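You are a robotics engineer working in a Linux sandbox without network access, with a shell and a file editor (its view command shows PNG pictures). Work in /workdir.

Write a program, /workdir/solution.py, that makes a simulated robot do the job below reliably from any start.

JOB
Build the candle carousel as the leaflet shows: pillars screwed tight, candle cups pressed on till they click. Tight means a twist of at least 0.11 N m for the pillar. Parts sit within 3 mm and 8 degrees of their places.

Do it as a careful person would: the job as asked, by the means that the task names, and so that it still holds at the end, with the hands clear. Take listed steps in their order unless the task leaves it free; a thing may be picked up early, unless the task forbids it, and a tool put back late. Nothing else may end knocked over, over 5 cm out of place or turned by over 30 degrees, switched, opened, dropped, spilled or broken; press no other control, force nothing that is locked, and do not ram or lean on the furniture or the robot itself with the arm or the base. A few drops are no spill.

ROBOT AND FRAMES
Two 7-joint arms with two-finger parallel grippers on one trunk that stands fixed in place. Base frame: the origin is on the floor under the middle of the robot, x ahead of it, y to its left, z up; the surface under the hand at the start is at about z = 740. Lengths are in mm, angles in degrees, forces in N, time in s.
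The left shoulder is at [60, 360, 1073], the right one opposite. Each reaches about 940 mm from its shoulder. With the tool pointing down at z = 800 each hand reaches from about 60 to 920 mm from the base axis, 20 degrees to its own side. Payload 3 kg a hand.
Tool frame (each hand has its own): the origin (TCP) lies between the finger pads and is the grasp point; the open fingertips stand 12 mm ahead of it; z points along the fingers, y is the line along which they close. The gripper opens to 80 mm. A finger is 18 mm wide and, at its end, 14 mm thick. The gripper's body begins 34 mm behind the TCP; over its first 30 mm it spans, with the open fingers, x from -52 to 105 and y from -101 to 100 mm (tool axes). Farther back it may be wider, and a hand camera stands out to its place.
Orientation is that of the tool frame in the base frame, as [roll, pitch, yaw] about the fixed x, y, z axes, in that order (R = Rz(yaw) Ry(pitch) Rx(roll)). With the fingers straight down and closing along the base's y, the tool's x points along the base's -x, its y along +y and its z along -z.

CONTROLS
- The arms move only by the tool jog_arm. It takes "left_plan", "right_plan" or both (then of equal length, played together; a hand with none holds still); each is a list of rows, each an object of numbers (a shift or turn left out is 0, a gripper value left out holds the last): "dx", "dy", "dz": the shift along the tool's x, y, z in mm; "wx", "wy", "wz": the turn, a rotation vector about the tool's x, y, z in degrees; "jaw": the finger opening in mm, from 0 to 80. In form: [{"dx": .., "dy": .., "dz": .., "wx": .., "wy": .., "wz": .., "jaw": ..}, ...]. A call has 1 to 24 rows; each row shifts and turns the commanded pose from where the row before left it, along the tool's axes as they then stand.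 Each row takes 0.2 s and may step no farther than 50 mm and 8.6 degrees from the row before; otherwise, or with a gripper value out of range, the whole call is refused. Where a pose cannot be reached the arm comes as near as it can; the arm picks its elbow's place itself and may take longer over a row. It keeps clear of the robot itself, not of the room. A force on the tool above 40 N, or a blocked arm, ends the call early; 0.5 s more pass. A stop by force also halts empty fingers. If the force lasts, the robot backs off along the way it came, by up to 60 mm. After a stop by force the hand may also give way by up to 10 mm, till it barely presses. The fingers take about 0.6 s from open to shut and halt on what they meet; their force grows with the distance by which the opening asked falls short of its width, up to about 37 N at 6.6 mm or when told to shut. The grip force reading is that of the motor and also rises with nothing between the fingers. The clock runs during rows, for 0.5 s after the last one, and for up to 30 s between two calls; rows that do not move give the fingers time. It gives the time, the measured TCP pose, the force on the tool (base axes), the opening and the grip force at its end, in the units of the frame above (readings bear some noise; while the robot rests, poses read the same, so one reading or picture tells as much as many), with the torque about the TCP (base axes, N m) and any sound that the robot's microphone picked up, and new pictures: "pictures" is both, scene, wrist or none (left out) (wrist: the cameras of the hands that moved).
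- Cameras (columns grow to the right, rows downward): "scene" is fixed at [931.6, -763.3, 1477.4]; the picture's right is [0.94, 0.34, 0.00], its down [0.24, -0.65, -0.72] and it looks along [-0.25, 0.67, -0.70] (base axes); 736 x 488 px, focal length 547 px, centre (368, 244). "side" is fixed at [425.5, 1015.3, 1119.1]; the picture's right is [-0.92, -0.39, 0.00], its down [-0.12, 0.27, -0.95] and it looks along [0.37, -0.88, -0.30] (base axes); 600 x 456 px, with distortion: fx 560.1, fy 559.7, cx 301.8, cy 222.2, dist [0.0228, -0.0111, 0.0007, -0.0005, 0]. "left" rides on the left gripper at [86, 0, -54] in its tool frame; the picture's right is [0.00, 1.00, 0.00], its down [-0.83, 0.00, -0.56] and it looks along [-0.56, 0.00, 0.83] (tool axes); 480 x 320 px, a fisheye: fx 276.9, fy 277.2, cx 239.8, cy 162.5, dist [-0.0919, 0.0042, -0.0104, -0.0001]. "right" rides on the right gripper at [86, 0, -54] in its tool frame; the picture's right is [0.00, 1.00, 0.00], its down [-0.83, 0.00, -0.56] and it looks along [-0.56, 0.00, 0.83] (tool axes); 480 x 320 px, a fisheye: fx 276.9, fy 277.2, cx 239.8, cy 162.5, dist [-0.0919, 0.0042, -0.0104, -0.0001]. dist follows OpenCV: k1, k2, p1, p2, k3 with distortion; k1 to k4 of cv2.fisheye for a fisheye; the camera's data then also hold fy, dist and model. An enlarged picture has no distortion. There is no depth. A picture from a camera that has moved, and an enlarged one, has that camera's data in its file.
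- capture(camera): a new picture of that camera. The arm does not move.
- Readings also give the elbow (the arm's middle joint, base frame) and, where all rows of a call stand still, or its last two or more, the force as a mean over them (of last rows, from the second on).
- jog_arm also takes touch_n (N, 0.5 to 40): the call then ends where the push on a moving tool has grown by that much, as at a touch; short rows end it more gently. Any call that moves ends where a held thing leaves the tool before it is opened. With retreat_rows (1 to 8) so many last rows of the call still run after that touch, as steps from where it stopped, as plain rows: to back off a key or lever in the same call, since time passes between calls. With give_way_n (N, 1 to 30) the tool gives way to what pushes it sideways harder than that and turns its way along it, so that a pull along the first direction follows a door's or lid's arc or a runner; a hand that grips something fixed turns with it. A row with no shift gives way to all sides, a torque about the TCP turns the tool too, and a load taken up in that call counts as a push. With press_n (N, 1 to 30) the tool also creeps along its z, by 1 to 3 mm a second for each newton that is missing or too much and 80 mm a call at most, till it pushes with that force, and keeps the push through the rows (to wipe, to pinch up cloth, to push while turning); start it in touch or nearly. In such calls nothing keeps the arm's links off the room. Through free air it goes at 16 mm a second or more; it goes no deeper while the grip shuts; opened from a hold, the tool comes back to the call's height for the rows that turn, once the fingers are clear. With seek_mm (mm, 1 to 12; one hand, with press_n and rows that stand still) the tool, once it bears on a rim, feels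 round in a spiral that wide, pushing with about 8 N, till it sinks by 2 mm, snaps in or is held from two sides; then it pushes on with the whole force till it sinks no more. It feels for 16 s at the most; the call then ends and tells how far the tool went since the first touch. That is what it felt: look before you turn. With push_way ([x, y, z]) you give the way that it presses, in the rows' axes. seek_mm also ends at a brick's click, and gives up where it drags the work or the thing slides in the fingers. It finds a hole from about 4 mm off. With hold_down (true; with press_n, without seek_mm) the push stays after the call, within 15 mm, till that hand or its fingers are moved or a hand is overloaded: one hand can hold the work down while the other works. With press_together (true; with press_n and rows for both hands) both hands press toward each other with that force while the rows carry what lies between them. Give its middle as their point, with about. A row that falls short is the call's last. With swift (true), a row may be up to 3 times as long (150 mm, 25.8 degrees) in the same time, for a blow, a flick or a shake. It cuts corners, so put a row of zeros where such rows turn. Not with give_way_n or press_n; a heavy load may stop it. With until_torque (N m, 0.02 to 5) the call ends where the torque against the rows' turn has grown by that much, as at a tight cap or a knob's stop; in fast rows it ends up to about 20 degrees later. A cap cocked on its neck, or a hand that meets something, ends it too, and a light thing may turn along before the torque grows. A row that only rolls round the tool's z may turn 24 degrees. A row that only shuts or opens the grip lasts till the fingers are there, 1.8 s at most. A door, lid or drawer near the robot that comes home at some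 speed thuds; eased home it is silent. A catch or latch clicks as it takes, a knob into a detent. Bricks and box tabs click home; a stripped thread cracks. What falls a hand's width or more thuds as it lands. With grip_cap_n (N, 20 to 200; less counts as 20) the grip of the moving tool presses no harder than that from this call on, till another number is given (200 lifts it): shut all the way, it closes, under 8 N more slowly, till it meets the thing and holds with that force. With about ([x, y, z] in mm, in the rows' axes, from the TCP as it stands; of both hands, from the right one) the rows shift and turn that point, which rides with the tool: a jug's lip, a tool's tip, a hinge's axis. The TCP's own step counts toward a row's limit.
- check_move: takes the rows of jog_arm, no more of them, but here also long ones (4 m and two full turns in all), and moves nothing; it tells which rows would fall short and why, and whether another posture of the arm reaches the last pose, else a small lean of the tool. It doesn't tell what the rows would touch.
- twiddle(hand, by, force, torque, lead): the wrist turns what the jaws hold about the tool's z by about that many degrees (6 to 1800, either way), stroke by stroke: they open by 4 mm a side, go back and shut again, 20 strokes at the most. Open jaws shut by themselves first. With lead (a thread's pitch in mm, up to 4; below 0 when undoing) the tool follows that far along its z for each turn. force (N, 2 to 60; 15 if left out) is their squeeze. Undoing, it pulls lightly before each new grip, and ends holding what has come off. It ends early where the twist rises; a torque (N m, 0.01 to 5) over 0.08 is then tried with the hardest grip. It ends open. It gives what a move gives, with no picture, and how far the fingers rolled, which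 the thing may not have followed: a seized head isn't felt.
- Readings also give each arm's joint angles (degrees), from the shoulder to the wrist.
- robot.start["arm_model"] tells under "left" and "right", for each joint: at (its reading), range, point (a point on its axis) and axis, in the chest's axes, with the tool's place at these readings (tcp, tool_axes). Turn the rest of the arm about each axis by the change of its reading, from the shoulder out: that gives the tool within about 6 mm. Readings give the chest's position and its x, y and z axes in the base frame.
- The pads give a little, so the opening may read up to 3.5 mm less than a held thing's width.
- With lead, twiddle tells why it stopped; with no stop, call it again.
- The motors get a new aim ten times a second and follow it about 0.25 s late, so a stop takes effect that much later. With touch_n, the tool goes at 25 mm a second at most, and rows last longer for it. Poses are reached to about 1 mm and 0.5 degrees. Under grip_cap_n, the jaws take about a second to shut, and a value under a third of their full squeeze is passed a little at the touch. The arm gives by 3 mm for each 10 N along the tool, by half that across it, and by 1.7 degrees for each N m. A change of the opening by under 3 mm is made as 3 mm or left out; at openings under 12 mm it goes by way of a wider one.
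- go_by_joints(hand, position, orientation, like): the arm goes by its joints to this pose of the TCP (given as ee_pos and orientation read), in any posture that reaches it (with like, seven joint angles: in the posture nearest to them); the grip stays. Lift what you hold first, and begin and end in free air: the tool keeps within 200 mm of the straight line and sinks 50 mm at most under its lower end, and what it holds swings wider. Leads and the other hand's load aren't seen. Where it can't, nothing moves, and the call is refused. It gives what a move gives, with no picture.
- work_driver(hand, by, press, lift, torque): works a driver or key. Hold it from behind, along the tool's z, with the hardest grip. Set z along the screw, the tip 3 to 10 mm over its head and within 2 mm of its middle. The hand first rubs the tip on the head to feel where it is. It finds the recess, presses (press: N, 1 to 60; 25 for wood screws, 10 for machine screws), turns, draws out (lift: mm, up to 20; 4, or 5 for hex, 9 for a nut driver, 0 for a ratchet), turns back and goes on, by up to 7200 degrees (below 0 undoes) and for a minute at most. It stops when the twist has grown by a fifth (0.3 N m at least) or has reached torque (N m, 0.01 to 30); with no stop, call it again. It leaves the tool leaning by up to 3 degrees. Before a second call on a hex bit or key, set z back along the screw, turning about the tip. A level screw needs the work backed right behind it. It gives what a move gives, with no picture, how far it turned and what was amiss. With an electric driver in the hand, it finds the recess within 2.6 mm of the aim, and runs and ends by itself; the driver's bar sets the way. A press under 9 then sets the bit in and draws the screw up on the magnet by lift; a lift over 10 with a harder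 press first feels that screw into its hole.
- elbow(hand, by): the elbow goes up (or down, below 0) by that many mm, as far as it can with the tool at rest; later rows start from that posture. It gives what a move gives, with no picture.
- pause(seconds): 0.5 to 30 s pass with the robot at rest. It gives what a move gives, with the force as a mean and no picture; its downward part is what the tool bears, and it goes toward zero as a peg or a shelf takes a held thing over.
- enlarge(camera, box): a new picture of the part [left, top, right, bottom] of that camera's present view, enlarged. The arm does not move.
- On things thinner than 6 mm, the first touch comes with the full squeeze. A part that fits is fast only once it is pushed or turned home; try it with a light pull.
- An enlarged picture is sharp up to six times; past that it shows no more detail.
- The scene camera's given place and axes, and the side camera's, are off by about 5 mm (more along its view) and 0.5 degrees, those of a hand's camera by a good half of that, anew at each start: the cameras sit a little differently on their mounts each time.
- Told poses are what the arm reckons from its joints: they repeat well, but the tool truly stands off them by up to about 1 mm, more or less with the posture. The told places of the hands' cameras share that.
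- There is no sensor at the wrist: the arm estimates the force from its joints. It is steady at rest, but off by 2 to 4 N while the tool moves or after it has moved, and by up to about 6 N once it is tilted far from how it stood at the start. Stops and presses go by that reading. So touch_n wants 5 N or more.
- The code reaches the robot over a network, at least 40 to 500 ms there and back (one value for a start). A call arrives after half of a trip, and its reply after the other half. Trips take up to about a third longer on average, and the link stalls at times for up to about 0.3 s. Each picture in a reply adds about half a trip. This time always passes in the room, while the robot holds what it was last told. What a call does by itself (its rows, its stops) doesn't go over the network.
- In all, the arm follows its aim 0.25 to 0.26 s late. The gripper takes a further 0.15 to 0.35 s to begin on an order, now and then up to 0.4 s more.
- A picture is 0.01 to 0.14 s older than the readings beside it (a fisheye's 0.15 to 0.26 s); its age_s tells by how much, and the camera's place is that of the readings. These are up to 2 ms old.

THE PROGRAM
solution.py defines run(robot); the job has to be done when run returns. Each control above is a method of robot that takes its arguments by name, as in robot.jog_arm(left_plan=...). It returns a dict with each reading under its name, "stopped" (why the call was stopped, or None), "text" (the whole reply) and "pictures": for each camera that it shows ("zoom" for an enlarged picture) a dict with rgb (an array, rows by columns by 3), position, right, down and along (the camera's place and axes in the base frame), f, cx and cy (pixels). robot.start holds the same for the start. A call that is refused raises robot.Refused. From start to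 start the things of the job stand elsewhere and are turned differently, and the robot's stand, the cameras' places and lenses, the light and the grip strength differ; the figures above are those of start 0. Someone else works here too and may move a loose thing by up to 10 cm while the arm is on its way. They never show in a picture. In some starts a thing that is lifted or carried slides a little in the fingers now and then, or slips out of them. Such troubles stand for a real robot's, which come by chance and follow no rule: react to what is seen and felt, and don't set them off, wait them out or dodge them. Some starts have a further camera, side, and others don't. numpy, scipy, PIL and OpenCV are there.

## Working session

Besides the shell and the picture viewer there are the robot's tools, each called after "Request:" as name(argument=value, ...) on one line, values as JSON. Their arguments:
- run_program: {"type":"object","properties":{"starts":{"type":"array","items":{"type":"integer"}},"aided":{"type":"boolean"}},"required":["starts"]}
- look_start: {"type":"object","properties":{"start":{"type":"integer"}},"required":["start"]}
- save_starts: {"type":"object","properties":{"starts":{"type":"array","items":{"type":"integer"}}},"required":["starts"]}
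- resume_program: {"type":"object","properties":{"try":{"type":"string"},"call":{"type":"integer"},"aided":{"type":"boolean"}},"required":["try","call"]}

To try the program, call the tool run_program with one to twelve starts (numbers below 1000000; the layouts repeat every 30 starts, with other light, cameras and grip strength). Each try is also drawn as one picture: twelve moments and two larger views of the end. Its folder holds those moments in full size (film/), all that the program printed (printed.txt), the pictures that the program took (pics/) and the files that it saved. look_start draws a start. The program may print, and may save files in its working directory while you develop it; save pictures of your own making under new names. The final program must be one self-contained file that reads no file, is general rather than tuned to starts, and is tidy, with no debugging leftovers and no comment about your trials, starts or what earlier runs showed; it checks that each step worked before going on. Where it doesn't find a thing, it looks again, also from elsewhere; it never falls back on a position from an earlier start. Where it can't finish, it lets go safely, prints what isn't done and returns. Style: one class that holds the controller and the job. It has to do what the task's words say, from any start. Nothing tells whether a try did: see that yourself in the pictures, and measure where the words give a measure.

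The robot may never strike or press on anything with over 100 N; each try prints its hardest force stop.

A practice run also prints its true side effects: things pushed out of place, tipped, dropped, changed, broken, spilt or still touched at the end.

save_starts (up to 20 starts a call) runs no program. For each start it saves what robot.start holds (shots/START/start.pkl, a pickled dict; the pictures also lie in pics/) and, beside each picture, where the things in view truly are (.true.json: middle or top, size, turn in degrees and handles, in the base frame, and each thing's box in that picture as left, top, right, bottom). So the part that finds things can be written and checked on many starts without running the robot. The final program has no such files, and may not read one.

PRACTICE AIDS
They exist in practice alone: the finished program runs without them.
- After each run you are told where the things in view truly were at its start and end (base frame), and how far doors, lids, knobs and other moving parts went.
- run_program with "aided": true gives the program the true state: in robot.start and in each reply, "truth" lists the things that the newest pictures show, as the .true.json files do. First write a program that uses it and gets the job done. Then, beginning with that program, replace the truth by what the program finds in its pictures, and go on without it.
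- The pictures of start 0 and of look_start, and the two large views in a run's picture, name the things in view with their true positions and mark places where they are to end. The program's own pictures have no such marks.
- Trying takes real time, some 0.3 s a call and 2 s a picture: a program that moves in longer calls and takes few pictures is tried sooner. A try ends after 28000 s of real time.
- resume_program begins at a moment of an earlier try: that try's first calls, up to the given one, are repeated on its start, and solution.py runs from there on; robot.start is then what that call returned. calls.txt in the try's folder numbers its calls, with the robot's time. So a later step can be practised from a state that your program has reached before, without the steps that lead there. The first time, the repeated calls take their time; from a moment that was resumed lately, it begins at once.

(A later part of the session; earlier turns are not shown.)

```bash
cd /workdir; cat runs/014_start77/printed.txt | cut -c1-230 | head -90
```

```text
#16 t34   fit leaflet  W q0.41 (968.4 -9.8 740.0 | -5.0 l0.0) d [11.4 23.2  0. ] 
#16 t34   fit base  W q0.24 (761.7 8.3 740.0 | 0.8 l0.0) d [-6.3  2.3  0. ] err 0.7 -0.7 yaw 81.8
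#17 t34   fit base  Z q0.45 (764.2 6.1 740.0 | 99.6 l0.0) d [ 2.4 -2.2  0. ] err 3.2 -2.9 yaw 0.6
#17 t34   fit base  Z q0.42 (764.1 6.1 740.0 | 95.2 l0.0) d [-0.  0.  0.] err 3.1 -2.9 yaw -3.8
#17 t34   fit platter  W q0.24 (661.6 204.2 740.0 | -1.5 l0.0) d [1.6 0.2 0. ] err 1.6 -0.8 yaw 26.5
#18 t34   fit platter  Z q0.37 (662.2 203.0 740.0 | 92.1 l0.0) d [ 0.6 -1.3  0. ] err 2.2 -2.0 yaw 0.1
#18 t34   fit platter  Z q0.37 (662.2 203.0 740.0 | 92.1 l0.0) d [0. 0. 0.] err 2.2 -2.0 yaw 0.1
#18 t34   fit fan  W q0.52 (866.2 399.7 740.0 | 28.7 l0.0) d [-0.8  0.7  0. ] err 0.2 -0.3 yaw 0.7
#19 t34   fit fan  Z q0.63 (866.6 398.8 740.0 | 28.5 l0.0) d [ 0.3 -0.8  0. ] err 0.6 -1.2 yaw 0.5
#19 t34   fit fan  Z q0.63 (866.6 398.8 740.0 | 28.5 l0.0) d [ 0. -0.  0.] err 0.6 -1.2 yaw 0.5
#19 t34   fit rack  W q0.28 (789.7 -291.1 740.0 | -90.8 l0.0) d [-2.3 -0.1  0. ] 
#19 t34   fit beam  W q0.55 (638.0 363.0 740.0 | 117.3 l0.0) d [ 2. -6.  0.] err -0.0 -1.0 yaw 0.3
#19 t34   fit cup  W q0.36 (627.6 -413.1 740.0 | -0.0 l0.0) d [0.6 0.9 0. ] err 0.6 -0.1
#19 t34   fit cup  W q0.23 (572.6 83.2 740.0 | 0.0 l0.0) d [-0.4 -0.8  0. ] err 1.6 -2.8
#19 t34   fit cup  W q0.23 (667.0 -166.8 740.0 | 0.1 l0.0) d [-2.   1.2  0. ] 
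#19 t34   fit cup  W q0.30 (852.5 -294.9 740.0 | -0.0 l0.0) d [-2.5 -0.9  0. ] err 0.5 -1.9
#19 t34   fit tree  W q0.32 (679.6 -496.4 740.0 | 0.1 l0.0) d [ 1.6 -1.4  0. ] err 0.6 -1.4
#19 t34   fit house  W q0.40 (688.5 -257.8 740.0 | 0.3 l0.0) d [-1.5  0.2  0. ] err 0.5 -0.8 yaw -4.7
#20 t34   fit house  Z q0.51 (688.0 -259.3 740.0 | -174.6 l0.0) d [-0.4 -1.5  0. ] err 0.0 -2.3 yaw -179.6
#20 t34   fit house  Z q0.48 (688.0 -259.3 740.0 | -175.2 l0.0) d [-0.1  0.   0. ] err -0.0 -2.3 yaw 179.8
#20 t34   fit dog  W q0.15 (628.0 -220.8 740.0 | 0.4 l0.0) d [1.  1.2 0. ] err 1.0 -1.8 yaw -33.6
#21 t34   fit dog  Z q0.42 (627.1 -223.0 740.0 | 34.2 l0.0) d [-0.9 -2.2  0. ] err -0.2 -2.9 yaw 0.2
#21 t34   fit dog  Z q0.41 (627.1 -223.0 740.0 | 34.4 l0.0) d [ 0. -0.  0.] err -0.2 -2.9 yaw 0.4
#21 t34 ===== base cpu 25
#21 t34 PICK base left score 18.7 az 110 tilt 0 (764.1 6.1 740.0 | 95.2 l0.0)
#27 t76   fit base  W q0.31 (762.2 8.9 740.0 | 95.0 l0.0) d [-2.   2.8  0. ] err 1.2 -0.1 yaw -4.0
#30 t82   fit base held Z q0.32 (763.1 8.0 740.0 | 99.5 l0.0) d [ 0.9 -1.   0. ] 
#30 t82   opening 7.8 joints [29.9, 69.0, -6.3, 51.8, 6.7, 59.6, -45.9]
   #33 left {'touch_n': 6} [673.6, -18.0, 783.7] F [0.8, -0.2, -1.7] Mz 0.04 w 7.8 row 5 (left hand): the force on the tool changed by as much as was asked; the commanded pose now li []
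#33 t91   touch 4.8 off [0.4 1. ] az 21 joints [24.9, 52.7, 8.6, 82.1, -9.7, 45.7, -122.4]
#36 t96   fit base  W q0.35 (675.5 -18.6 740.0 | 7.4 l0.1) d [3.1 0.4 0. ] err 1.5 -0.6 yaw -25.6
#36 t96 ===== pillar cpu 30
#36 t96 PICK pillar right score 19.4 az -136 tilt 0 (788.8 -353.1 748.0 | -90.8 l0.0)
#43 t116   fit pillar  W q0.49 (788.6 -352.3 748.0 | -90.8 l0.0) d [-0.2  0.8  0. ] err -0.4 -0.3
#46 t123   fit pillar held Z q0.28 (788.2 -350.7 748.0 | -90.8 l0.0) d [-0.4  1.5  0. ] 
#46 t123   opening 18.3 joints [-2.8, 45.3, 4.6, 81.1, -4.1, 53.9, -41.5]
#49 t131   fit base  W q0.44 (673.5 -18.5 740.0 | 7.7 l0.1) d [-2.   0.1 -0. ] err -0.5 -0.5 yaw -25.3
#49 t131   fit pillar held W q0.38 (743.6 -9.9 807.6 | -67.5 l0.4) d [-1.3 -1.7 -0. ] 
#51 t134   fit base  Z q0.37 (673.5 -18.6 740.0 | 7.7 l0.1) d [-0.  -0.1 -0. ] err -0.5 -0.6 yaw -25.3
#51 t134   fit pillar held Z q0.50 (743.6 -7.5 794.4 | -67.5 l0.4) d [ 0.7  0.3 -0. ] 
   #54 right {'touch_n': 6} [744.1, -7.1, 881.9] F [0.0, 2.5, -0.9] Mz -0.08 w 18.3 row 8 (right hand): the force on the tool changed by as much as was asked; the commanded pose now l []
#54 t142   touch 1.0 off [-0.3  2.1] az -112 joints [19.8, 54.2, 11.9, 64.1, -10.4, 62.7, -36.0]
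   #58 right {'press_n': 8} [743.6, -6.7, 882.1] F [-0.5, 0.3, 8.3] Mz -0.05 w 18.3  []
   #59 right {'press_n': 8, 'until_torque': 0.2} [744.3, -7.0, 881.8] F [0.0, 0.5, -0.4] Mz 0.02 w 18.3 row 23 (right hand): the torque grew by the amount asked; the commanded pose is now the measured on []
   #64 right {'press_n': 8} [744.6, -6.7, 880.6] F [-2.4, -2.1, 8.1] Mz -0.04 w 18.6  []
   #65 right {'press_n': 8, 'until_torque': 0.2} [745.2, -7.3, 880.5] F [0.2, -0.9, -1.4] Mz -0.03 w 18.6 row 8 (right hand): the torque grew by the amount asked; the commanded pose is now the measured one []
   #69 right {'press_n': 8} [744.3, -6.5, 881.1] F [-2.0, 2.1, 8.0] Mz 0.01 w 18.6  []
   #70 right {'press_n': 8, 'until_torque': 0.2} [745.6, -6.5, 880.8] F [0.6, -1.9, 8.1] Mz -0.03 w 18.6  []
   #76 right {'press_n': 8} [743.6, -6.3, 881.0] F [0.1, -1.2, 8.3] Mz -0.1 w 18.6  []
   #77 right {'press_n': 8, 'until_torque': 0.2} [744.1, -6.6, 880.6] F [-0.9, -0.3, -1.6] Mz 0.11 w 18.3 row 11 (right hand): the torque grew by the amount asked; the commanded pose is now the measured on []
   #81 right {'press_n': 8} [744.1, -7.5, 879.9] F [-1.0, -0.8, 7.9] Mz -0.02 w 18.8  []
   #82 right {'press_n': 8, 'until_torque': 0.2} [746.7, -8.5, 880.0] F [-1.9, -0.6, 1.0] Mz -0.11 w 18.8 row 19 (right hand): the torque grew by the amount asked; the commanded pose is now the measured on []
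   #87 right {'press_n': 8} [744.2, -6.2, 879.3] F [-1.7, -0.8, 8.9] Mz -0.03 w 18.6  []
   #88 right {'press_n': 8, 'until_torque': 0.2} [744.2, -6.1, 879.0] F [0.0, -0.1, 8.9] Mz -0.03 w 18.6  []
   #94 right {'press_n': 8} [743.8, -6.0, 878.7] F [0.2, 1.5, 8.8] Mz -0.04 w 18.8  []
   #95 right {'press_n': 8, 'until_torque': 0.2} [745.4, -6.3, 878.5] F [-0.3, -1.2, 7.6] Mz -0.1 w 18.8  []
   #101 right {'press_n': 8} [743.6, -7.5, 878.0] F [-2.0, -0.5, 8.6] Mz -0.15 w 18.8  []
   #102 right {'press_n': 8, 'until_torque': 0.2} [744.7, -6.3, 878.1] F [0.7, -0.2, 1.4] Mz -0.16 w 18.8 row 3 (right hand): the torque grew by the amount asked; the commanded pose is now the measured one []
   #106 right {'press_n': 8} [744.5, -7.0, 879.0] F [0.1, -2.1, 9.6] Mz -0.13 w 18.6  []
   #107 right {'press_n': 8, 'until_torque': 0.2} [744.7, -6.3, 879.0] F [0.9, 0.9, -2.2] Mz 0.09 w 18.6 row 3 (right hand): the torque grew by the amount asked; the commanded pose is now the measured one []
#110 t288 ===== pillar cpu 36
#110 t288 PICK pillar right score 19.4 az -136 tilt 0 (788.1 -403.1 748.0 | -90.8 l0.0)
#114 t299   fit pillar  W q0.45 (788.5 -402.4 748.0 | -90.8 l0.0) d [0.4 0.7 0. ] err -0.5 -0.4
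#117 t305   fit pillar held Z q0.28 (788.6 -401.3 748.0 | -90.8 l0.0) d [0.1 1.2 0. ] 
#117 t305   opening 18.3 joints [-6.3, 45.5, 3.8, 80.8, -3.0, 53.8, -45.9]
#120 t313   fit base  W q0.48 (673.7 -18.6 740.0 | 7.8 l0.1) d [0.2 0.1 0. ] err -0.3 -0.6 yaw -25.2
#120 t313   fit pillar held W q0.28 (602.7 -28.8 806.1 | -52.4 l0.2) d [ 0.  -0.2 -0. ] 
#122 t317   fit base  Z q0.63 (673.5 -18.5 740.0 | 7.7 l0.1) d [-0.2  0.1 -0. ] err -0.5 -0.5 yaw -25.3
#122 t317   fit pillar held Z q0.30 (603.5 -28.3 793.1 | -52.4 l0.2) d [ 0.4 -0.3 -0. ] 
   #125 right {'touch_n': 6} [603.5, -29.0, 880.2] F [1.8, 1.3, 0.6] Mz -0.11 w 18.3 row 9 (right hand): the force on the tool changed by as much as was asked; the commanded pose now l []
#125 t324   touch 0.3 off [0.4 0.3] az -98 joints [15.1, 30.1, 17.3, 107.7, -11.9, 44.0, -43.6]
   #129 right {'press_n': 8} [603.4, -27.4, 880.8] F [-1.4, -1.9, 10.0] Mz 0.04 w 18.3  []
   #130 right {'press_n': 8, 'until_torque': 0.2} [603.9, -27.4, 880.4] F [-0.1, 2.4, 8.2] Mz 0.03 w 18.3  []
   #136 right {'press_n': 8} [604.2, -26.5, 880.0] F [-2.7, -0.7, 10.7] Mz -0.06 w 18.6  []
   #137 right {'press_n': 8, 'until_torque': 0.2} [604.0, -26.3, 880.1] F [1.0, 0.3, -1.1] Mz -0.13 w 18.6 row 8 (right hand): the torque grew by the amount asked; the commanded pose is now the measured one []
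   #141 right {'press_n': 8} [604.2, -27.2, 880.0] F [-2.0, 1.2, 11.6] Mz -0.08 w 18.3  []
   #142 right {'press_n': 8, 'until_torque': 0.2} [604.9, -27.5, 880.0] F [-0.7, 2.7, -2.3] Mz -0.02 w 18.3 row 23 (right hand): the torque grew by the amount asked; the commanded pose is now the measured on []
   #147 right {'press_n': 8} [605.1, -27.3, 880.1] F [-0.5, 0.3, 9.6] Mz 0.06 w 18.6  []
   #148 right {'press_n': 8, 'until_torque': 0.2} [605.1, -27.4, 880.0] F [1.8, 0.0, 9.1] Mz -0.07 w 18.3  []
   #154 right {'press_n': 8} [603.9, -27.0, 878.2] F [-1.2, 0.6, 9.3] Mz -0.1 w 18.8  []
   #155 right {'press_n': 8, 'until_torque': 0.2} [604.4, -26.6, 878.2] F [0.6, -0.6, -0.8] Mz 0.09 w 18.6 row 9 (right hand): the torque grew by the amount asked; the commanded pose is now the measured one []
   #159 right {'press_n': 8} [604.4, -27.6, 879.2] F [-2.2, 0.3, 9.8] Mz 0.07 w 19.1  []
   #160 right {'press_n': 8, 'until_torque': 0.2} [605.1, -27.4, 879.1] F [-1.2, -1.3, 7.7] Mz -0.11 w 19.1  []
   #166 right {'press_n': 8} [604.2, -26.9, 878.4] F [-1.2, -1.6, 11.1] Mz -0.03 w 18.6  []
   #167 right {'press_n': 8, 'until_torque': 0.2} [605.0, -27.4, 878.1] F [0.1, -0.7, 7.0] Mz -0.08 w 18.6  []
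   #173 right {'press_n': 8} [604.1, -27.1, 878.2] F [-0.8, 0.1, 10.6] Mz -0.06 w 18.8  []
   #174 right {'press_n': 8, 'until_torque': 0.2} [604.5, -27.3, 877.8] F [-0.7, 0.8, 5.9] Mz 0.02 w 18.8  []
   #180 right {'press_n': 8} [603.5, -26.7, 878.4] F [-0.2, -1.2, 10.0] Mz -0.05 w 18.8  []
   #181 right {'press_n': 8, 'until_torque': 0.2} [603.3, -26.6, 878.2] F [0.1, 0.7, 5.2] Mz -0.15 w 18.8  []
Traceback (most recent call last):
```

```bash
cd /workdir; cat runs/014_start60/printed.txt | cut -c1-260 | tail -50; cat runs/014_start60/calls.txt | cut -c1-140
```

```text
#19 t32   fit cup  W q0.48 (578.8 -253.4 740.0 | 0.0 l0.0) d [-0.2 -1.4  0. ] err -0.2 -0.4
#19 t32   fit tree  W q0.37 (705.8 -300.6 740.0 | 0.0 l0.0) d [ 0.8 -0.6  0. ] err -0.2 -0.6
#19 t32   fit house  W q0.12 (856.7 -420.9 740.0 | 120.3 l0.0) d [-1.3 -3.9  0. ] err -2.3 -2.9 yaw -37.7
#20 t32   fit house  Z q0.55 (859.2 -419.0 740.0 | -22.0 l0.0) d [2.6 1.9 0. ] err 0.2 -1.0 yaw 180.0
#20 t32   fit house  Z q0.55 (859.2 -419.0 740.0 | -21.9 l0.0) d [ 0. -0.  0.] err 0.2 -1.0 yaw -179.9
#20 t32   fit dog  W q0.21 (704.1 -364.3 740.0 | 0.2 l0.0) d [-0.9 -1.3  0. ] err 0.1 -1.3 yaw -31.8
#21 t32   fit dog  Z q0.37 (704.5 -365.0 740.0 | 32.8 l0.0) d [ 0.4 -0.7  0. ] err 0.2 -0.9 yaw 0.8
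#21 t32   fit dog  Z q0.36 (704.5 -365.0 740.0 | 32.4 l0.0) d [0. 0. 0.] err 0.2 -0.9 yaw 0.4
#21 t32 ===== base cpu 26
#21 t32 PICK base right score 19.4 az -109 tilt 0 (673.4 -17.1 740.0 | -4.3 l0.0)
#27 t71   fit base  W q0.35 (672.1 -16.0 740.0 | -4.9 l0.0) d [-1.3  1.   0. ] err -0.9 -0.0 yaw -0.9
#30 t77   fit base held Z q0.35 (671.3 -16.1 740.0 | -5.1 l0.0) d [-0.8 -0.1  0. ] 
#30 t77   opening 7.7 joints [30.6, 49.9, -1.5, 87.8, 1.4, 42.3, -41.8]
   #33 right {'touch_n': 6} [660.2, -29.2, 778.6] F [-0.1, 1.3, -3.3] Mz 0.02 w 7.7 row 9 (right hand): the force on the tool changed by as much as was asked; the commanded pose now l []
#33 t83   touch 0.3 off [-0.5  0.1] az -95 joints [27.6, 47.2, 1.5, 92.8, -2.1, 40.1, -55.2]
#36 t88   fit base  W q0.32 (660.0 -29.3 740.0 | 9.7 l0.2) d [ 0.4  0.6 -0. ] err -1.0 -0.3 yaw 0.7
#36 t88 ===== pillar cpu 30
#36 t88 PICK pillar right score 19.4 az -139 tilt 0 (775.8 -372.4 748.0 | -93.7 l0.0)
#39 t95   fit pillar  W q0.50 (775.6 -372.4 748.0 | -93.7 l0.0) d [-0.2 -0.   0. ] err -0.4 -0.4
#42 t101   fit pillar held Z q0.46 (775.8 -371.7 748.0 | -93.7 l0.0) d [ 0.2  0.7 -0. ] 
#42 t101   opening 18.2 joints [6.3, 43.4, -9.2, 85.3, 8.6, 52.0, -47.0]
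#45 t109   fit base  W q0.48 (659.9 -29.7 740.0 | 9.6 l0.2) d [-0.1 -0.4  0. ] err -1.1 -0.7 yaw 0.6
#45 t109   fit pillar held W q0.40 (729.7 -17.6 806.1 | -65.1 l0.1) d [-0.5 -0.3 -0. ] 
#47 t112   fit base  Z q0.55 (659.9 -28.9 740.0 | 9.8 l0.2) d [ 0.   0.7 -0. ] err -1.1 0.1 yaw 0.8
#47 t112   fit pillar held Z q0.48 (729.6 -17.8 792.9 | -65.1 l0.0) d [ 0.1 -0.5 -0. ] 
   #50 right {'touch_n': 6} [730.7, -15.0, 882.8] F [-2.3, 1.1, 4.0] Mz 0.13 w 18.2 row 6 (right hand): the force on the tool changed by as much as was asked; the commanded pose now l []
#50 t118   touch 3.2 off [0.1 1. ] az -110 joints [27.0, 49.5, 0.2, 71.3, 0.4, 59.2, -42.8]
   #54 right {'press_n': 8} [730.1, -15.8, 883.8] F [-2.8, -0.3, 6.6] Mz 0.11 w 18.2  []
   #55 right {'press_n': 8, 'until_torque': 0.2} [730.7, -16.4, 883.0] F [2.7, 2.5, 8.5] Mz 0.04 w 18.2  []
lution.py", line 1191, in run
    try: main(c)
         ~~~~^^^
  File "solution.py", line 1199, in main
    while c.empty_seats(): c.mount(*c.empty_seats()[0])
                           ~~~~~~~^^^^^^^^^^^^^^^^^^^^^
  File "solution.py", line 1185, in mount
    def mount(s,kind,*a): s.snapshot(kind); return super().mount(kind,*a)
                                                   ~~~~~~~~~~~~~^^^^^^^^^
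  File "solution.py", line 1091, in mount
    self.screw(item, holder.pose @ seat)
    ~~~~~~~~~~^^^^^^^^^^^^^^^^^^^^^^^^^^
  File "solution.py", line 1063, in screw
    self.glide(hand, [*path[1:-1], shift(z=path[-1, 2, 3] - start[2, 3]) @ start])
    ~~~~~~~~~~^^^^^^^^^^^^^^^^^^^^^^^^^^^^^^^^^^^^^^^^^^^^^^^^^^^^^^^^^^^^^^^^^^^^
  File "solution.py", line 667, in glide
    raise RuntimeError(f'the {hand} hand does not reach its goal')
RuntimeError: the right hand does not reach its goal

#59 t143 ===== end cpu 34
                                                                                                                                                                                                                                                                    
1 3.7 s jog_arm
2 4.6 s jog_arm
3 4.8 s enlarge
4 5.2 s enlarge
5 5.7 s capture
6 11.0 s jog_arm
7 11.9 s jog_arm
8 12.0 s enlarge
9 12.3 s enlarge
10 12.8 s capture
11 19.2 s jog_arm
12 22.0 s jog_arm
13 22.1 s capture
14 28.8 s jog_arm
15 31.5 s jog_arm
16 31.6 s capture
17 35.3 s enlarge
18 37.3 s enlarge
19 39.3 s enlarge
20 49.0 s enlarge
21 51.7 s enlarge
22 61.1 s jog_arm
23 62.6 s jog_arm
24 64.3 s jog_arm
25 70.0 s jog_arm
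26 71.1 s jog_arm
27 71.3 s capture
28 75.9 s jog_arm
29 77.2 s jog_arm
30 77.4 s enlarge
31 79.6 s jog_arm
32 80.5 s jog_arm
33 83.2 s jog_arm
34 85.0 s jog_arm
35 87.7 s jog_arm
36 87.9 s capture
37 91.0 s jog_arm
38 95.2 s jog_arm
39 95.3 s capture
40 100.1 s jog_arm
41 101.4 s jog_arm
42 101.6 s enlarge
43 104.0 s jog_arm
44 109.1 s jog_arm
45 109.3 s capture
46 112.2 s jog_arm
47 112.4 s enlarge
48 114.4 s jog_arm
49 116.1 s jog_arm
50 118.1 s jog_arm
51 119.5 s jog_arm
52 124.3 s jog_arm
53 125.6 s jog_arm
54 126.8 s jog_arm
55 132.0 s jog_arm
56 133.8 s jog_arm
57 139.3 s jog_arm
58 141.6 s jog_arm
59 142.9 s jog_arm
```

View /workdir/start0/pics/000_scene.png

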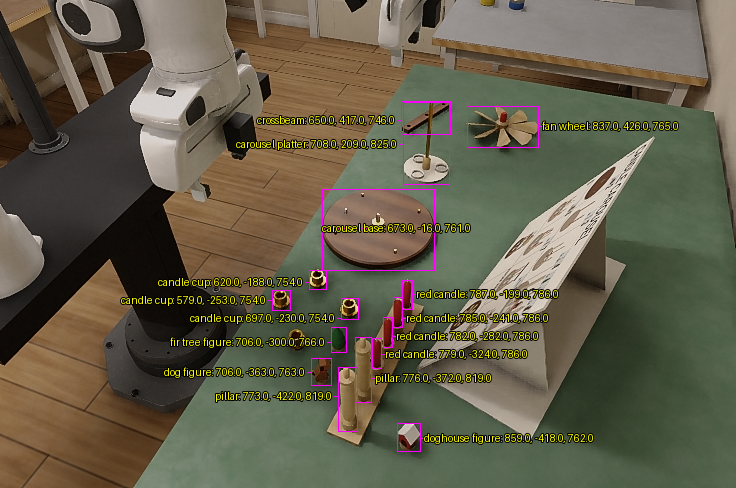

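```bash
cd /workdir; ls runs; for d in runs/014_start60 runs/014_start77 runs/012_start30 runs/012_start31 runs/012_start56; do echo $d; ls -l --time-style=full-iso $d | awk '{print $7,$9}' | sort | sed -n '2p;$p'; done; grep -l twiddle runs/*/calls.txt
```

```text
003_start3
004_start3
005_start3
006_start3
007_start25
008_start3
009_start3
010_start3
010_start33
010_start63
011_start3
012_start30
012_start31
012_start32
012_start34
012_start37
012_start42
012_start44
012_start49
012_start51
012_start54
012_start55
012_start56
013_start60
013_start61
013_start62
013_start64
014_start60
014_start77
runs/014_start60
00:00:00.000000000 calls.txt
12:58:17.696372826 film
runs/014_start77
00:00:00.000000000 calls.txt
13:06:53.332390597 film
runs/012_start30
00:00:00.000000000 calls.txt
11:23:08.552176064 film
runs/012_start31
00:00:00.000000000 calls.txt
11:22:53.228175536 film
runs/012_start56
00:00:00.000000000 calls.txt
11:22:18.820174350 film
runs/008_start3/calls.txt
runs/010_start3/calls.txt
runs/010_start33/calls.txt
runs/010_start63/calls.txt
```

```bash
cd /workdir; for d in $(grep -l twiddle runs/*/calls.txt | xargs -n1 dirname); do echo "== $d"; grep -n -B1 twiddle $d/calls.txt | head -20; cut -c1-330 $d/printed.txt | grep -v '^ *$' | tail -32; done | head -150
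```

```text
== runs/008_start3
16-16 38.0 s enlarge
17:17 99.5 s twiddle
--
19-19 100.0 s capture
20:20 133.5 s twiddle
--
22-22 134.0 s capture
23:23 146.0 s twiddle
time_s: 2.0 | left_ee_pos: [599.4, 329.2, 1000.9] | left_orientation: [180.0, 0.0, 180.0] | left_wrist_force: [-1.1, -0.5, 0.7] | left_moment: [0.17, 0.0, -0.05] | left_opening: 79.9 | left_grip_force: 0.1 | left_joint angles: [6.8, 3.4, -3.6, 125.3, 0.3, 51.3, 3.0]
go left [640 260 900] err [ 0.8 -0.1 -0.3] [-0.04 -0.12 -0.05] F [-1.2, 1.4, 1.5] M [0.18, 0.02, 0.16] j [-5.8, 32.0, 3.2, 103.5, 45.3, 74.8, 42.5] t 5.7
go right [ 798 -285  950] err [0.1 0.2 1.4] [ 0.2   0.03 -0.2 ] F [0.6, -0.3, -0.8] M [-0.03, -0.03, 0.19] j [3.1, 42.2, 3.8, 73.8, -2.6, 64.2, -2.8] t 8.3
go right [ 798 -285  869] err [0.5 0.2 0. ] [-0.2  -0.04  0.3 ] F [1.0, 0.6, -0.8] M [-0.05, 0.12, 0.01] j [3.4, 48.2, 3.3, 75.9, -3.3, 56.0, -2.8] t 9.7
jaw right 0 18.4 32.1 F [0.1, 1.1, -1.4]
go right [ 798 -285  900] err [-0.1 -0.4 -0.4] None F [1.0, 1.0, -0.7] M [-0.01, 0.02, 0.06] j [3.4, 45.5, 3.4, 75.9, -3.1, 58.8, -2.9] t 12.5
go right [ 798 -285 1000] err [0. 0. 1.] None F [1.2, 0.3, 0.4] M [-0.12, 0.19, 0.1] j [3.4, 39.7, 3.6, 70.6, -2.7, 69.8, -3.2] t 14.2
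go right [ 739.5   16.  1000. ] err [ 0.5 -0.1 -0.9] [-0.21 -0.24 -0.3 ] F [0.9, 0.2, -0.4] M [0.11, 0.05, 0.2] j [23.9, 50.7, 9.8, 52.4, -8.0, 77.3, 2.2] t 16.5
go right [739.5  16.  897. ] err [-0.4  0.9  0.2] None F [-0.9, 0.6, 0.0] M [0.04, -0.12, -0.05] j [23.6, 54.8, 9.2, 60.3, -8.5, 65.3, 2.7] t 17.8
  STOP go stopped in row 1 (right hand): the force on the tool changed by as much as was asked; the commanded pose now lies on the row's line, as far along as the tool got
go right [739.5  16.  878. ] err [-0.1  0.7  5.1] None F [-1.1, 0.2, 0.3] M [-0.03, -0.18, 0.06] j [23.6, 55.8, 9.1, 60.5, -8.6, 64.1, 2.8] t 20.2
time_s: 20.2 | right_ee_pos: [739.4, 16.7, 883.1] | right_orientation: [-179.8, 0.2, -150.2] | right_wrist_force: [-1.1, 0.2, 0.3] | right_moment: [-0.03, -0.18, 0.06] | right_opening: 18.4 | right_grip_force: 31.9 | right_joint angles: [23.6, 55.8, 9.1, 60.5, -8.6, 64.1, 2.8] | right joints allow a turn about the tool's z of: [
time_s: 37.8 | right_ee_pos: [739.8, 17.0, 882.7] | right_orientation: [-179.8, 0.4, -149.8] | right_wrist_force: [1.1, 0.7, 6.8] | right_mean force: [-0.26, 0.46, 7.99] | right_moment: [0.11, 0.1, 0.03] | right_opening: 18.4 | right_grip_force: 32.3 | right_joint angles: [23.7, 55.9, 9.0, 60.5, -8.5, 63.8, 2.3] | right joints a
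time_s: 99.5 | right_ee_pos: [738.1, 15.3, 880.1] | right_orientation: [-179.7, 0.5, 99.8] | right_wrist_force: [0.4, 0.4, -0.1] | right_mean force: [0.51, 0.64, -0.23] | right_moment: [0.0, 0.18, -0.05] | right_opening: 29.5 | right_grip_force: 0.1 | right_joint angles: [35.4, 56.2, -10.8, 60.3, 9.5, 64.7, 105.4] | fingers roll
[{'name': 'carousel base', 'centre': [740.0, 86.0, 761.0], 'size': [220.0, 220.0, 43.0], 'yaw': -91.0, 'tilt': 0, 'foot_top_z': [740.0, 783.0]}, {'name': 'pillar', 'centre': [738.0, 16.0, 832.0], 'size': [22.0, 22.0, 143.0], 'yaw': 86.0, 'tilt': 0, 'foot_top_z': [760.0, 903.0]}, {'name': 'pillar', 'centre': [799.0, -335.0, 819.0
  STOP  the twist at the wrist rose to the torque asked for
time_s: 133.5 | right_ee_pos: [737.9, 16.2, 880.6] | right_orientation: [179.7, -0.9, -90.7] | right_wrist_force: [2.3, -1.1, -0.5] | right_mean force: [2.32, -1.09, -0.44] | right_moment: [0.19, 0.27, 0.06] | right_opening: 29.5 | right_grip_force: 0.0 | right_joint angles: [20.1, 57.2, 15.7, 59.4, -15.1, 65.9, -54.1] | fingers
[{'name': 'carousel base', 'centre': [792.0, -31.0, 761.0], 'size': [220.0, 220.0, 43.0], 'yaw': 140.0, 'tilt': 0, 'foot_top_z': [740.0, 783.0]}, {'name': 'pillar', 'centre': [738.0, 14.0, 832.0], 'size': [22.0, 22.0, 143.0], 'yaw': -106.0, 'tilt': 0, 'foot_top_z': [760.0, 903.0]}, {'name': 'pillar', 'centre': [792.0, -388.0, 81
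  STOP  the twist at the wrist rose to the torque asked for
time_s: 146.0 | right_ee_pos: [738.2, 15.9, 880.7] | right_orientation: [179.8, -1.0, -92.4] | right_wrist_force: [0.6, 0.5, -0.8] | right_mean force: [0.55, 0.42, -0.69] | right_moment: [-0.07, 0.18, -0.04] | right_opening: 29.5 | right_grip_force: 0.1 | right_joint angles: [20.3, 57.1, 15.3, 59.4, -14.9, 65.8, -52.5] | fingers
[{'name': 'carousel base', 'centre': [794.0, -29.0, 761.0], 'size': [220.0, 220.0, 43.0], 'yaw': 142.0, 'tilt': 0, 'foot_top_z': [740.0, 783.0]}, {'name': 'pillar', 'centre': [739.0, 13.0, 832.0], 'size': [22.0, 22.0, 143.0], 'yaw': -108.0, 'tilt': 0, 'foot_top_z': [760.0, 903.0]}, {'name': 'pillar', 'centre': [792.0, -388.0, 81
== runs/010_start3
16-16 43.3 s capture
17:17 69.6 s twiddle
18-18 69.8 s capture
19:19 81.5 s twiddle
20-20 81.7 s capture
21:21 112.7 s twiddle
22-22 112.8 s capture
23:23 141.0 s twiddle
24-24 141.2 s capture
25:25 168.6 s twiddle
go left [737. 179. 900.] err [-0.2 -0.1  0.3] [ 0.  -0.  -0.2] F [0.3, -0.2, -0.4] M [0.16, 0.12, -0.01] j [3.8, 34.8, 8.6, 98.0, 28.3, 41.9, -89.9] t 3.7
go left [737. 179. 780.] err [ 0.5 -0.1 -0.3] None F [-0.5, 1.0, 1.6] M [0.09, 0.05, 0.07] j [3.9, 48.3, 9.6, 94.4, 31.1, 32.9, -96.0] t 5.2
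  STOP  stopped in row 3 (left hand): the force on the tool passed its limit at 40 N (the readings are from after the stop); the commanded pose is now the measured one
HOLD time_s: 6.4 | ee_pos: [737.1, 178.6, 775.0] | orientation: [179.9, 24.9, 99.9] | wrist_force: [-1.8, 2.5, 3.4] | mean force: [-1.08, 1.67, 4.2] | moment: [0.01, 0.04, -0.04] | opening: 0.0 | grip_force: 0.0 | stops so far: 1, the hardest at 40 N | stopped in row 3 (left hand): the force on the tool passed its limit at 40 N 
go right [ 798. -285.  869.] err [-0.1 -0.3 -0.5] [-0.1  -0.02 -0.1 ] F [1.2, 0.5, -0.5] M [-0.05, 0.13, 0.03] j [3.4, 48.1, 3.4, 76.2, -3.2, 55.9, -2.5] t 9.7
jaw right 0 18.4 32.0 F [0.3, 0.9, -1.4]
go right [739.5  16.  897. ] err [-0.8  0.4  0.8] [ 0.27  0.07 -0.2 ] F [0.4, 0.2, -0.8] M [-0.14, 0.14, 0.03] j [14.1, 57.2, 25.8, 59.9, -23.0, 67.4, -111.7] t 17.5
  STOP go stopped in row 1 (right hand): the force on the tool changed by as much as was asked; the commanded pose now lies on the row's line, as far along as the tool got
go right [739.5  16.  878. ] err [-0.1  0.6  5.2] None F [0.7, 0.0, 2.6] M [0.04, 0.02, 0.07] j [14.3, 58.5, 25.5, 59.7, -23.3, 66.2, -111.7] t 19.1
   TRUE [([737.0, 86.0, 761.0], -88.0, 0), ([740.0, 16.0, 835.0], 140.0, 0)]
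TURN time_s: 22.6 | ee_pos: [739.8, 15.9, 882.8] | orientation: [-180.0, 0.3, 90.7] | wrist_force: [1.1, 0.3, -4.3] | moment: [0.02, 0.01, 0.12] | opening: 18.4 | grip_force: 32.1 | stops so far: 1, the hardest at 40 N [36.3, 56.5, -12.4, 59.8, 11.2, 64.9, 113.8]
TURN time_s: 30.7 | ee_pos: [738.7, 15.9, 883.1] | orientation: [-180.0, 0.2, 90.1] | wrist_force: [0.6, 1.0, -1.1] | moment: [-0.06, 0.08, -0.1] | opening: 18.4 | grip_force: 32.2 | stops so far: 1, the hardest at 40 N [36.5, 56.1, -12.7, 60.4, 11.5, 64.7, 114.3]
TURN time_s: 38.8 | ee_pos: [739.2, 16.0, 883.5] | orientation: [180.0, 0.1, 90.2] | wrist_force: [1.9, 1.6, -0.9] | moment: [-0.19, 0.31, 0.08] | opening: 18.4 | grip_force: 32.3 | stops so far: 1, the hardest at 40 N [36.5, 56.2, -12.8, 60.2, 11.7, 64.7, 114.0]
   TRUE [([739.0, 85.0, 761.0], -89.0, 0), ([740.0, 16.0, 833.0], 139.0, 0)]
  STOP  the twist at the wrist rose to the torque asked for
TW 0.11 time_s: 69.6 | ee_pos: [738.6, 16.3, 881.9] | orientation: [-179.7, 0.4, -139.3] | wrist_force: [0.2, 0.3, 0.0] | mean force: [0.21, 0.4, -0.06] | moment: [-0.15, 0.04, -0.01] | opening: 29.2 | grip_force: 0.1 | stops so far: 1, the hardest at 40 N | fingers rolled: 331.0 | strokes: 4 | stopped: the twist at the wrist ro
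   TRUE [([738.0, 86.0, 761.0], -89.0, 0), ([739.0, 16.0, 832.0], 147.0, 0)]
  STOP  the twist at the wrist rose to the torque asked for
TW 0.16 time_s: 81.5 | ee_pos: [738.5, 16.0, 882.0] | orientation: [-179.8, 0.3, -140.4] | wrist_force: [0.6, 0.7, -0.9] | mean force: [0.6, 0.59, -0.77] | moment: [0.18, 0.03, 0.01] | opening: 29.2 | grip_force: 0.2 | stops so far: 1, the hardest at 40 N | fingers rolled: 2.0 | strokes: 2 | stopped: the twist at the wrist rose 
   TRUE [([739.0, 86.0, 761.0], -90.0, 0), ([739.0, 16.0, 832.0], 145.0, 0)]
TW 0.25 time_s: 112.7 | ee_pos: [738.1, 16.3, 881.8] | orientation: [-179.8, 0.4, 179.5] | wrist_force: [1.8, 0.8, 1.2] | mean force: [1.48, 0.85, 1.3] | moment: [0.0, 0.38, 0.25] | opening: 29.2 | grip_force: 0.1 | stops so far: 1, the hardest at 40 N | fingers rolled: 400.0 | strokes: 4
   TRUE [([774.0, 76.0, 761.0], -120.0, 0), ([739.0, 16.0, 832.0], 108.0, 0)]
TW 0.4 time_s: 141.0 | ee_pos: [737.7, 15.5, 881.7] | orientation: [-179.6, 0.6, 139.5] | wrist_force: [0.1, 0.7, -0.8] | mean force: [0.11, 0.74, -0.82] | moment: [-0.03, 0.0, 0.06] | opening: 29.2 | grip_force: 0.0 | stops so far: 1, the hardest at 40 N | fingers rolled: 400.0 | strokes: 3
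   TRUE [([804.0, 39.0, 761.0], -160.0, 0), ([738.0, 15.0, 832.0], 69.0, 0)]
TW 0.7 time_s: 168.6 | ee_pos: [738.2, 17.7, 881.5] | orientation: [-179.7, 0.5, 99.2] | wrist_force: [1.1, -0.3, 0.3] | mean force: [1.27, -0.29, 0.52] | moment: [0.18, 0.27, 0.15] | opening: 29.2 | grip_force: 0.1 | stops so far: 1, the hardest at 40 N | fingers rolled: 400.0 | strokes: 3
   TRUE [([805.0, -7.0, 761.0], 160.0, 0), ([739.0, 17.0, 832.0], 29.0, 0)]
== runs/010_start33
16-16 42.2 s capture
17:17 69.1 s twiddle
18-18 69.3 s capture
19:19 81.6 s twiddle
20-20 81.7 s capture
21:21 93.8 s twiddle
22-22 94.2 s capture
23:23 134.7 s twiddle
24-24 134.9 s capture
25:25 161.6 s twiddle
go left [737. 179. 900.] err [ 0.2 -1.   0.7] [-0.17 -0.21 -0.12] F [-0.3, 1.3, -1.6] M [-0.18, -0.2, -0.13] j [0.4, 35.1, 12.7, 98.3, 25.3, 40.8, -88.3] t 3.6
go left [737. 179. 780.] err [-0.2  1.5 -0.6] None F [0.2, 1.4, -0.8] M [-0.19, -0.02, -0.07] j [1.0, 48.5, 12.8, 95.2, 27.9, 31.6, -94.4] t 5.1
HOLD time_s: 7.0 | ee_pos: [737.2, 180.2, 775.5] | orientation: [179.6, 25.2, 99.8] | wrist_force: [-5.0, 1.3, 15.4] | mean force: [-4.14, 1.74, 12.02] | still pressing with: 15 | moment: [-0.2, 0.04, 0.04] | opening: 0.0 | grip_force: 26.0
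go right [ 798. -285.  869.] err [ 0.2 -0.7 -0.9] [ 0.02 -0.1  -0.2 ] F [-0.2, -1.1, -0.1] M [-0.07, 0.02, 0.09] j [3.3, 48.1, 3.4, 76.2, -3.1, 55.7, -2.5] t 10.6
jaw right 0 18.3 34.4 F [-0.4, -1.9, 0.2]
go right [739.5  16.  897. ] err [-0.9 -0.7  1.8] [ 0.05  0.09 -0.2 ] F [1.1, -1.2, 0.0] M [0.04, 0.17, -0.03] j [14.2, 57.3, 25.7, 59.6, -23.1, 67.7, -111.9] t 18.3
  STOP go stopped in row 1 (right hand): the force on the tool changed by as much as was asked; the commanded pose now lies on the row's line, as far along as the tool got
go right [739.5  16.  878. ] err [-0.4 -0.   4.4] None F [0.9, -1.4, -0.7] M [0.24, 0.01, 0.12] j [14.4, 58.7, 25.4, 59.5, -23.4, 66.5, -112.2] t 20.0
   TRUE [([737.0, 86.0, 761.0], -88.0, 0), ([739.0, 16.0, 835.0], 141.0, 0)]
TURN time_s: 23.3 | ee_pos: [739.6, 15.5, 881.5] | orientation: [180.0, 0.0, 89.7] | wrist_force: [0.6, -4.0, -1.2] | moment: [-0.02, 0.09, 0.05] | opening: 18.3 | grip_force: 35.6 [36.3, 56.4, -12.5, 60.1, 11.6, 64.5, 114.6]
TURN time_s: 30.7 | ee_pos: [739.6, 15.1, 881.6] | orientation: [-179.9, 0.2, 89.8] | wrist_force: [1.6, -4.0, -0.4] | moment: [0.0, 0.29, 0.1] | opening: 18.3 | grip_force: 35.0 [36.4, 56.5, -12.8, 60.0, 11.6, 64.8, 114.5]
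TURN time_s: 37.8 | ee_pos: [739.3, 15.2, 881.9] | orientation: [180.0, 0.1, 89.8] | wrist_force: [-0.8, -3.6, -1.3] | moment: [-0.13, 0.02, -0.01] | opening: 18.3 | grip_force: 35.0 [36.5, 56.4, -12.9, 60.3, 11.8, 64.6, 114.4]
   TRUE [([737.0, 86.0, 761.0], -88.0, 0), ([739.0, 16.0, 832.0], 139.0, 0)]
  STOP  the twist at the wrist rose to the torque asked for
TW 0.11 time_s: 69.1 | ee_pos: [737.2, 14.8, 881.5] | orientation: [180.0, 0.0, -138.5] | wrist_force: [1.2, 0.0, -1.4] | mean force: [1.14, -0.09, -1.3] | moment: [0.09, -0.03, 0.1] | opening: 29.4 | grip_force: 0.1 | fingers rolled: 330.0 | strokes: 4 | stopped: the twist at the wrist rose to the torque asked for
   TRUE [([737.0, 86.0, 761.0], -89.0, 0), ([738.0, 16.0, 832.0], 146.0, 0)]
  STOP  the twist at the wrist rose to the torque asked for
TW 0.16 time_s: 81.6 | ee_pos: [737.7, 15.0, 881.6] | orientation: [-179.9, 0.2, -142.9] | wrist_force: [1.4, -1.0, -0.5] | mean force: [1.36, -1.1, -1.03] | moment: [0.11, 0.06, -0.02] | opening: 29.4 | grip_force: 0.0 | fingers rolled: 2.0 | strokes: 2 | stopped: the twist at the wrist rose to the torque asked for
   TRUE [([737.0, 86.0, 761.0], -89.0, 0), ([738.0, 16.0, 832.0], 142.0, 0)]
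  STOP  the twist at the wrist rose to the torque asked for
TW 0.25 time_s: 93.8 | ee_pos: [736.6, 14.3, 882.1] | orientation: [180.0, 0.4, -148.2] | wrist_force: [1.4, -0.8, -0.1] | mean force: [1.49, 0.2, -0.77] | moment: [0.01, 0.24, -0.16] | opening: 29.4 | grip_force: 0.2 | fingers rolled: 2.0 | strokes: 2 | stopped: the twist at the wrist rose to the torque asked for
   TRUE [([737.0, 86.0, 761.0], -89.0, 0), ([738.0, 16.0, 831.0], 141.0, 0)]
  STOP  the twist at the wrist rose to the torque asked for
TW 0.4 time_s: 134.7 | ee_pos: [738.2, 16.2, 881.7] | orientation: [180.0, 0.4, -125.6] | wrist_force: [-0.2, -0.9, -1.4] | mean force: [-0.29, -0.51, -2.14] | moment: [-0.08, -0.03, -0.01] | opening: 29.4 | grip_force: 0.0 | fingers rolled: 319.0 | strokes: 5 | stopped: the twist at the wrist rose to the torque asked for
   TRUE [([736.0, 86.0, 761.0], -89.0, 0), ([737.0, 16.0, 831.0], 140.0, 0)]
  STOP  it turns too hard, or the strokes slip, at about 0.40 N m
TW 0.7 time_s: 161.6 | ee_pos: [735.3, 16.1, 882.5] | orientation: [180.0, 0.7, -129.6] | wrist_force: [1.1, -1.1, -0.5] | mean force: [1.29, -0.76, -0.54] | moment: [0.15, 0.18, -0.02] | opening: 29.4 | grip_force: 0.0 | fingers rolled: 144.0 | strokes: 4 | stopped: it turns too hard, or the strokes slip, at about 0.40 N m
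   TRUE [([735.0, 86.0, 761.0], -90.0, 0), ([735.0, 16.0, 832.0], 140.0, 0)]
== runs/010_start63
16-16 41.7 s capture
17:17 68.0 s twiddle
18-18 68.2 s capture
19:19 80.0 s twiddle
20-20 80.1 s capture
21:21 91.9 s twiddle
22-22 92.0 s capture
23:23 118.7 s twiddle
24-24 118.8 s capture
25:25 146.2 s twiddle
go left [737. 179. 900.] err [-0.1 -0.4  0.6] [ 0.03 -0.18 -0.02] F [0.5, 1.0, 0.9] M [-0.01, -0.07, 0.0] j [-1.9, 35.3, 15.3, 98.6, 22.8, 40.3, -86.7] t 3.7
go left [737. 179. 780.] err [ 0.5 -0.8 -0.2] None F [1.5, 0.5, 0.3] M [-0.03, 0.13, -0.06] j [-1.9, 49.1, 16.2, 95.3, 22.8, 30.7, -91.1] t 5.1
HOLD time_s: 6.9 | ee_pos: [737.8, 178.7, 774.9] | orientation: [179.7, 25.0, 99.9] | wrist_force: [-0.7, -0.5, 14.8] | mean force: [-0.58, -0.1, 12.23] | still pressing with: 15 | moment: [0.08, 0.29, 0.03] | opening: 0.0 | grip_force: 22.8
go right [ 798. -285.  869.] err [0.  0.2 0.2] [ 0.03 -0.2  -0.1 ] F [0.0, -1.3, -0.1] M [-0.12, 0.15, -0.05] j [4.1, 47.9, 2.4, 76.5, -2.2, 55.5, -3.0] t 9.7
jaw right 0 18.3 29.3 F [0.6, 0.1, 0.1]
go right [739.5  16.  897. ] err [-0.6  0.7  0.2] [-0.17  0.1  -0.2 ] F [0.1, -0.7, -1.1] M [-0.06, 0.08, 0.12] j [15.0, 57.5, 24.8, 59.0, -22.5, 67.9, -112.0] t 17.4
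  STOP go stopped in row 1 (right hand): the force on the tool changed by as much as was asked; the commanded pose now lies on the row's line, as far along as the tool got
go right [739.5  16.  878. ] err [0.3 0.6 5.7] None F [-0.9, -1.6, -0.9] M [0.27, -0.2, 0.13] j [15.0, 58.5, 24.5, 59.2, -22.7, 66.5, -112.0] t 18.9
   TRUE [([737.0, 86.0, 761.0], -88.0, 0), ([739.0, 16.0, 834.0], 139.0, 0)]
TURN time_s: 22.2 | ee_pos: [739.2, 16.3, 882.8] | orientation: [-179.7, 0.0, 90.1] | wrist_force: [1.0, 1.5, -2.5] | moment: [-0.03, 0.02, 0.0] | opening: 18.3 | grip_force: 29.4 [36.4, 56.6, -12.8, 59.7, 11.9, 65.1, 114.1]
TURN time_s: 30.3 | ee_pos: [739.4, 16.2, 883.3] | orientation: [-179.7, -0.2, 89.6] | wrist_force: [-0.2, 1.2, 0.2] | moment: [0.03, -0.12, 0.0] | opening: 18.3 | grip_force: 28.7 [36.4, 56.6, -12.8, 59.6, 12.1, 65.2, 114.4]
TURN time_s: 37.8 | ee_pos: [738.9, 16.1, 883.2] | orientation: [-179.8, -0.2, 89.9] | wrist_force: [0.1, 0.6, -0.1] | moment: [0.05, 0.04, -0.01] | opening: 18.3 | grip_force: 28.9 [36.4, 56.4, -12.7, 60.1, 12.0, 64.8, 114.1]
   TRUE [([737.0, 86.0, 761.0], -88.0, 0), ([739.0, 16.0, 832.0], 136.0, 0)]
  STOP  the twist at the wrist rose to the torque asked for
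TW 0.11 time_s: 68.0 | ee_pos: [738.2, 16.0, 883.5] | orientation: [179.7, 0.1, -136.5] | wrist_force: [0.4, -1.2, 0.0] | mean force: [0.48, -0.88, 0.12] | moment: [0.04, 0.2, -0.01] | opening: 29.3 | grip_force: 0.0 | fingers rolled: 330.0 | strokes: 4 | stopped: the twist at the wrist rose to the torque asked for
   TRUE [([737.0, 86.0, 761.0], -88.0, 0), ([739.0, 16.0, 832.0], 147.0, 0)]
  STOP  the twist at the wrist rose to the torque asked for
TW 0.16 time_s: 80.0 | ee_pos: [738.1, 15.8, 883.8] | orientation: [179.8, 0.3, -142.2] | wrist_force: [-0.9, -1.3, -0.9] | mean force: [-0.69, -1.03, -1.0] | moment: [-0.08, -0.12, 0.11] | opening: 29.3 | grip_force: 0.0 | fingers rolled: 2.0 | strokes: 2 | stopped: the twist at the wrist rose to the torque asked for
   TRUE [([737.0, 86.0, 761.0], -88.0, 0), ([739.0, 16.0, 832.0], 142.0, 0)]
  STOP  the twist at the wrist rose to the torque asked for
TW 0.25 time_s: 91.9 | ee_pos: [737.4, 15.5, 882.9] | orientation: [179.9, 0.6, -149.9] | wrist_force: [-0.5, -1.6, 0.2] | mean force: [-0.28, -1.43, 0.09] | moment: [0.09, 0.16, 0.08] | opening: 29.4 | grip_force: 0.0 | fingers rolled: 2.0 | strokes: 2 | stopped: the twist at the wrist rose to the torque asked for
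   TRUE [([737.0, 86.0, 761.0], -88.0, 0), ([738.0, 16.0, 831.0], 140.0, 0)]
  STOP  it turns too hard, or the strokes slip, at about 0.36 N m
TW 0.4 time_s: 118.7 | ee_pos: [738.0, 17.1, 883.0] | orientation: [-179.9, 0.8, -119.3] | wrist_force: [-0.4, -1.9, 0.3] | mean force: [0.07, -1.92, -0.1] | moment: [0.13, 0.1, -0.17] | opening: 29.4 | grip_force: 0.0 | fingers rolled: 124.0 | strokes: 4 | stopped: it turns too hard, or the strokes slip, at about 0.36 N m
   TRUE [([736.0, 86.0, 761.0], -89.0, 0), ([737.0, 16.0, 831.0], 140.0, 0)]
  STOP  it turns too hard, or the strokes slip, at about 0.33 N m
TW 0.7 time_s: 146.2 | ee_pos: [735.0, 15.6, 883.0] | orientation: [179.8, 0.8, -149.1] | wrist_force: [-0.1, -1.4, 0.7] | mean force: [0.37, -1.65, 0.66] | moment: [0.2, 0.07, 0.09] | opening: 29.3 | grip_force: 0.1 | fingers rolled: 170.0 | strokes: 4 | stopped: it turns too hard, or the strokes slip, at about 0.33 N m
   TRUE [([735.0, 86.0, 761.0], -89.0, 0), ([736.0, 16.0, 831.0], 139.0, 0)]
```

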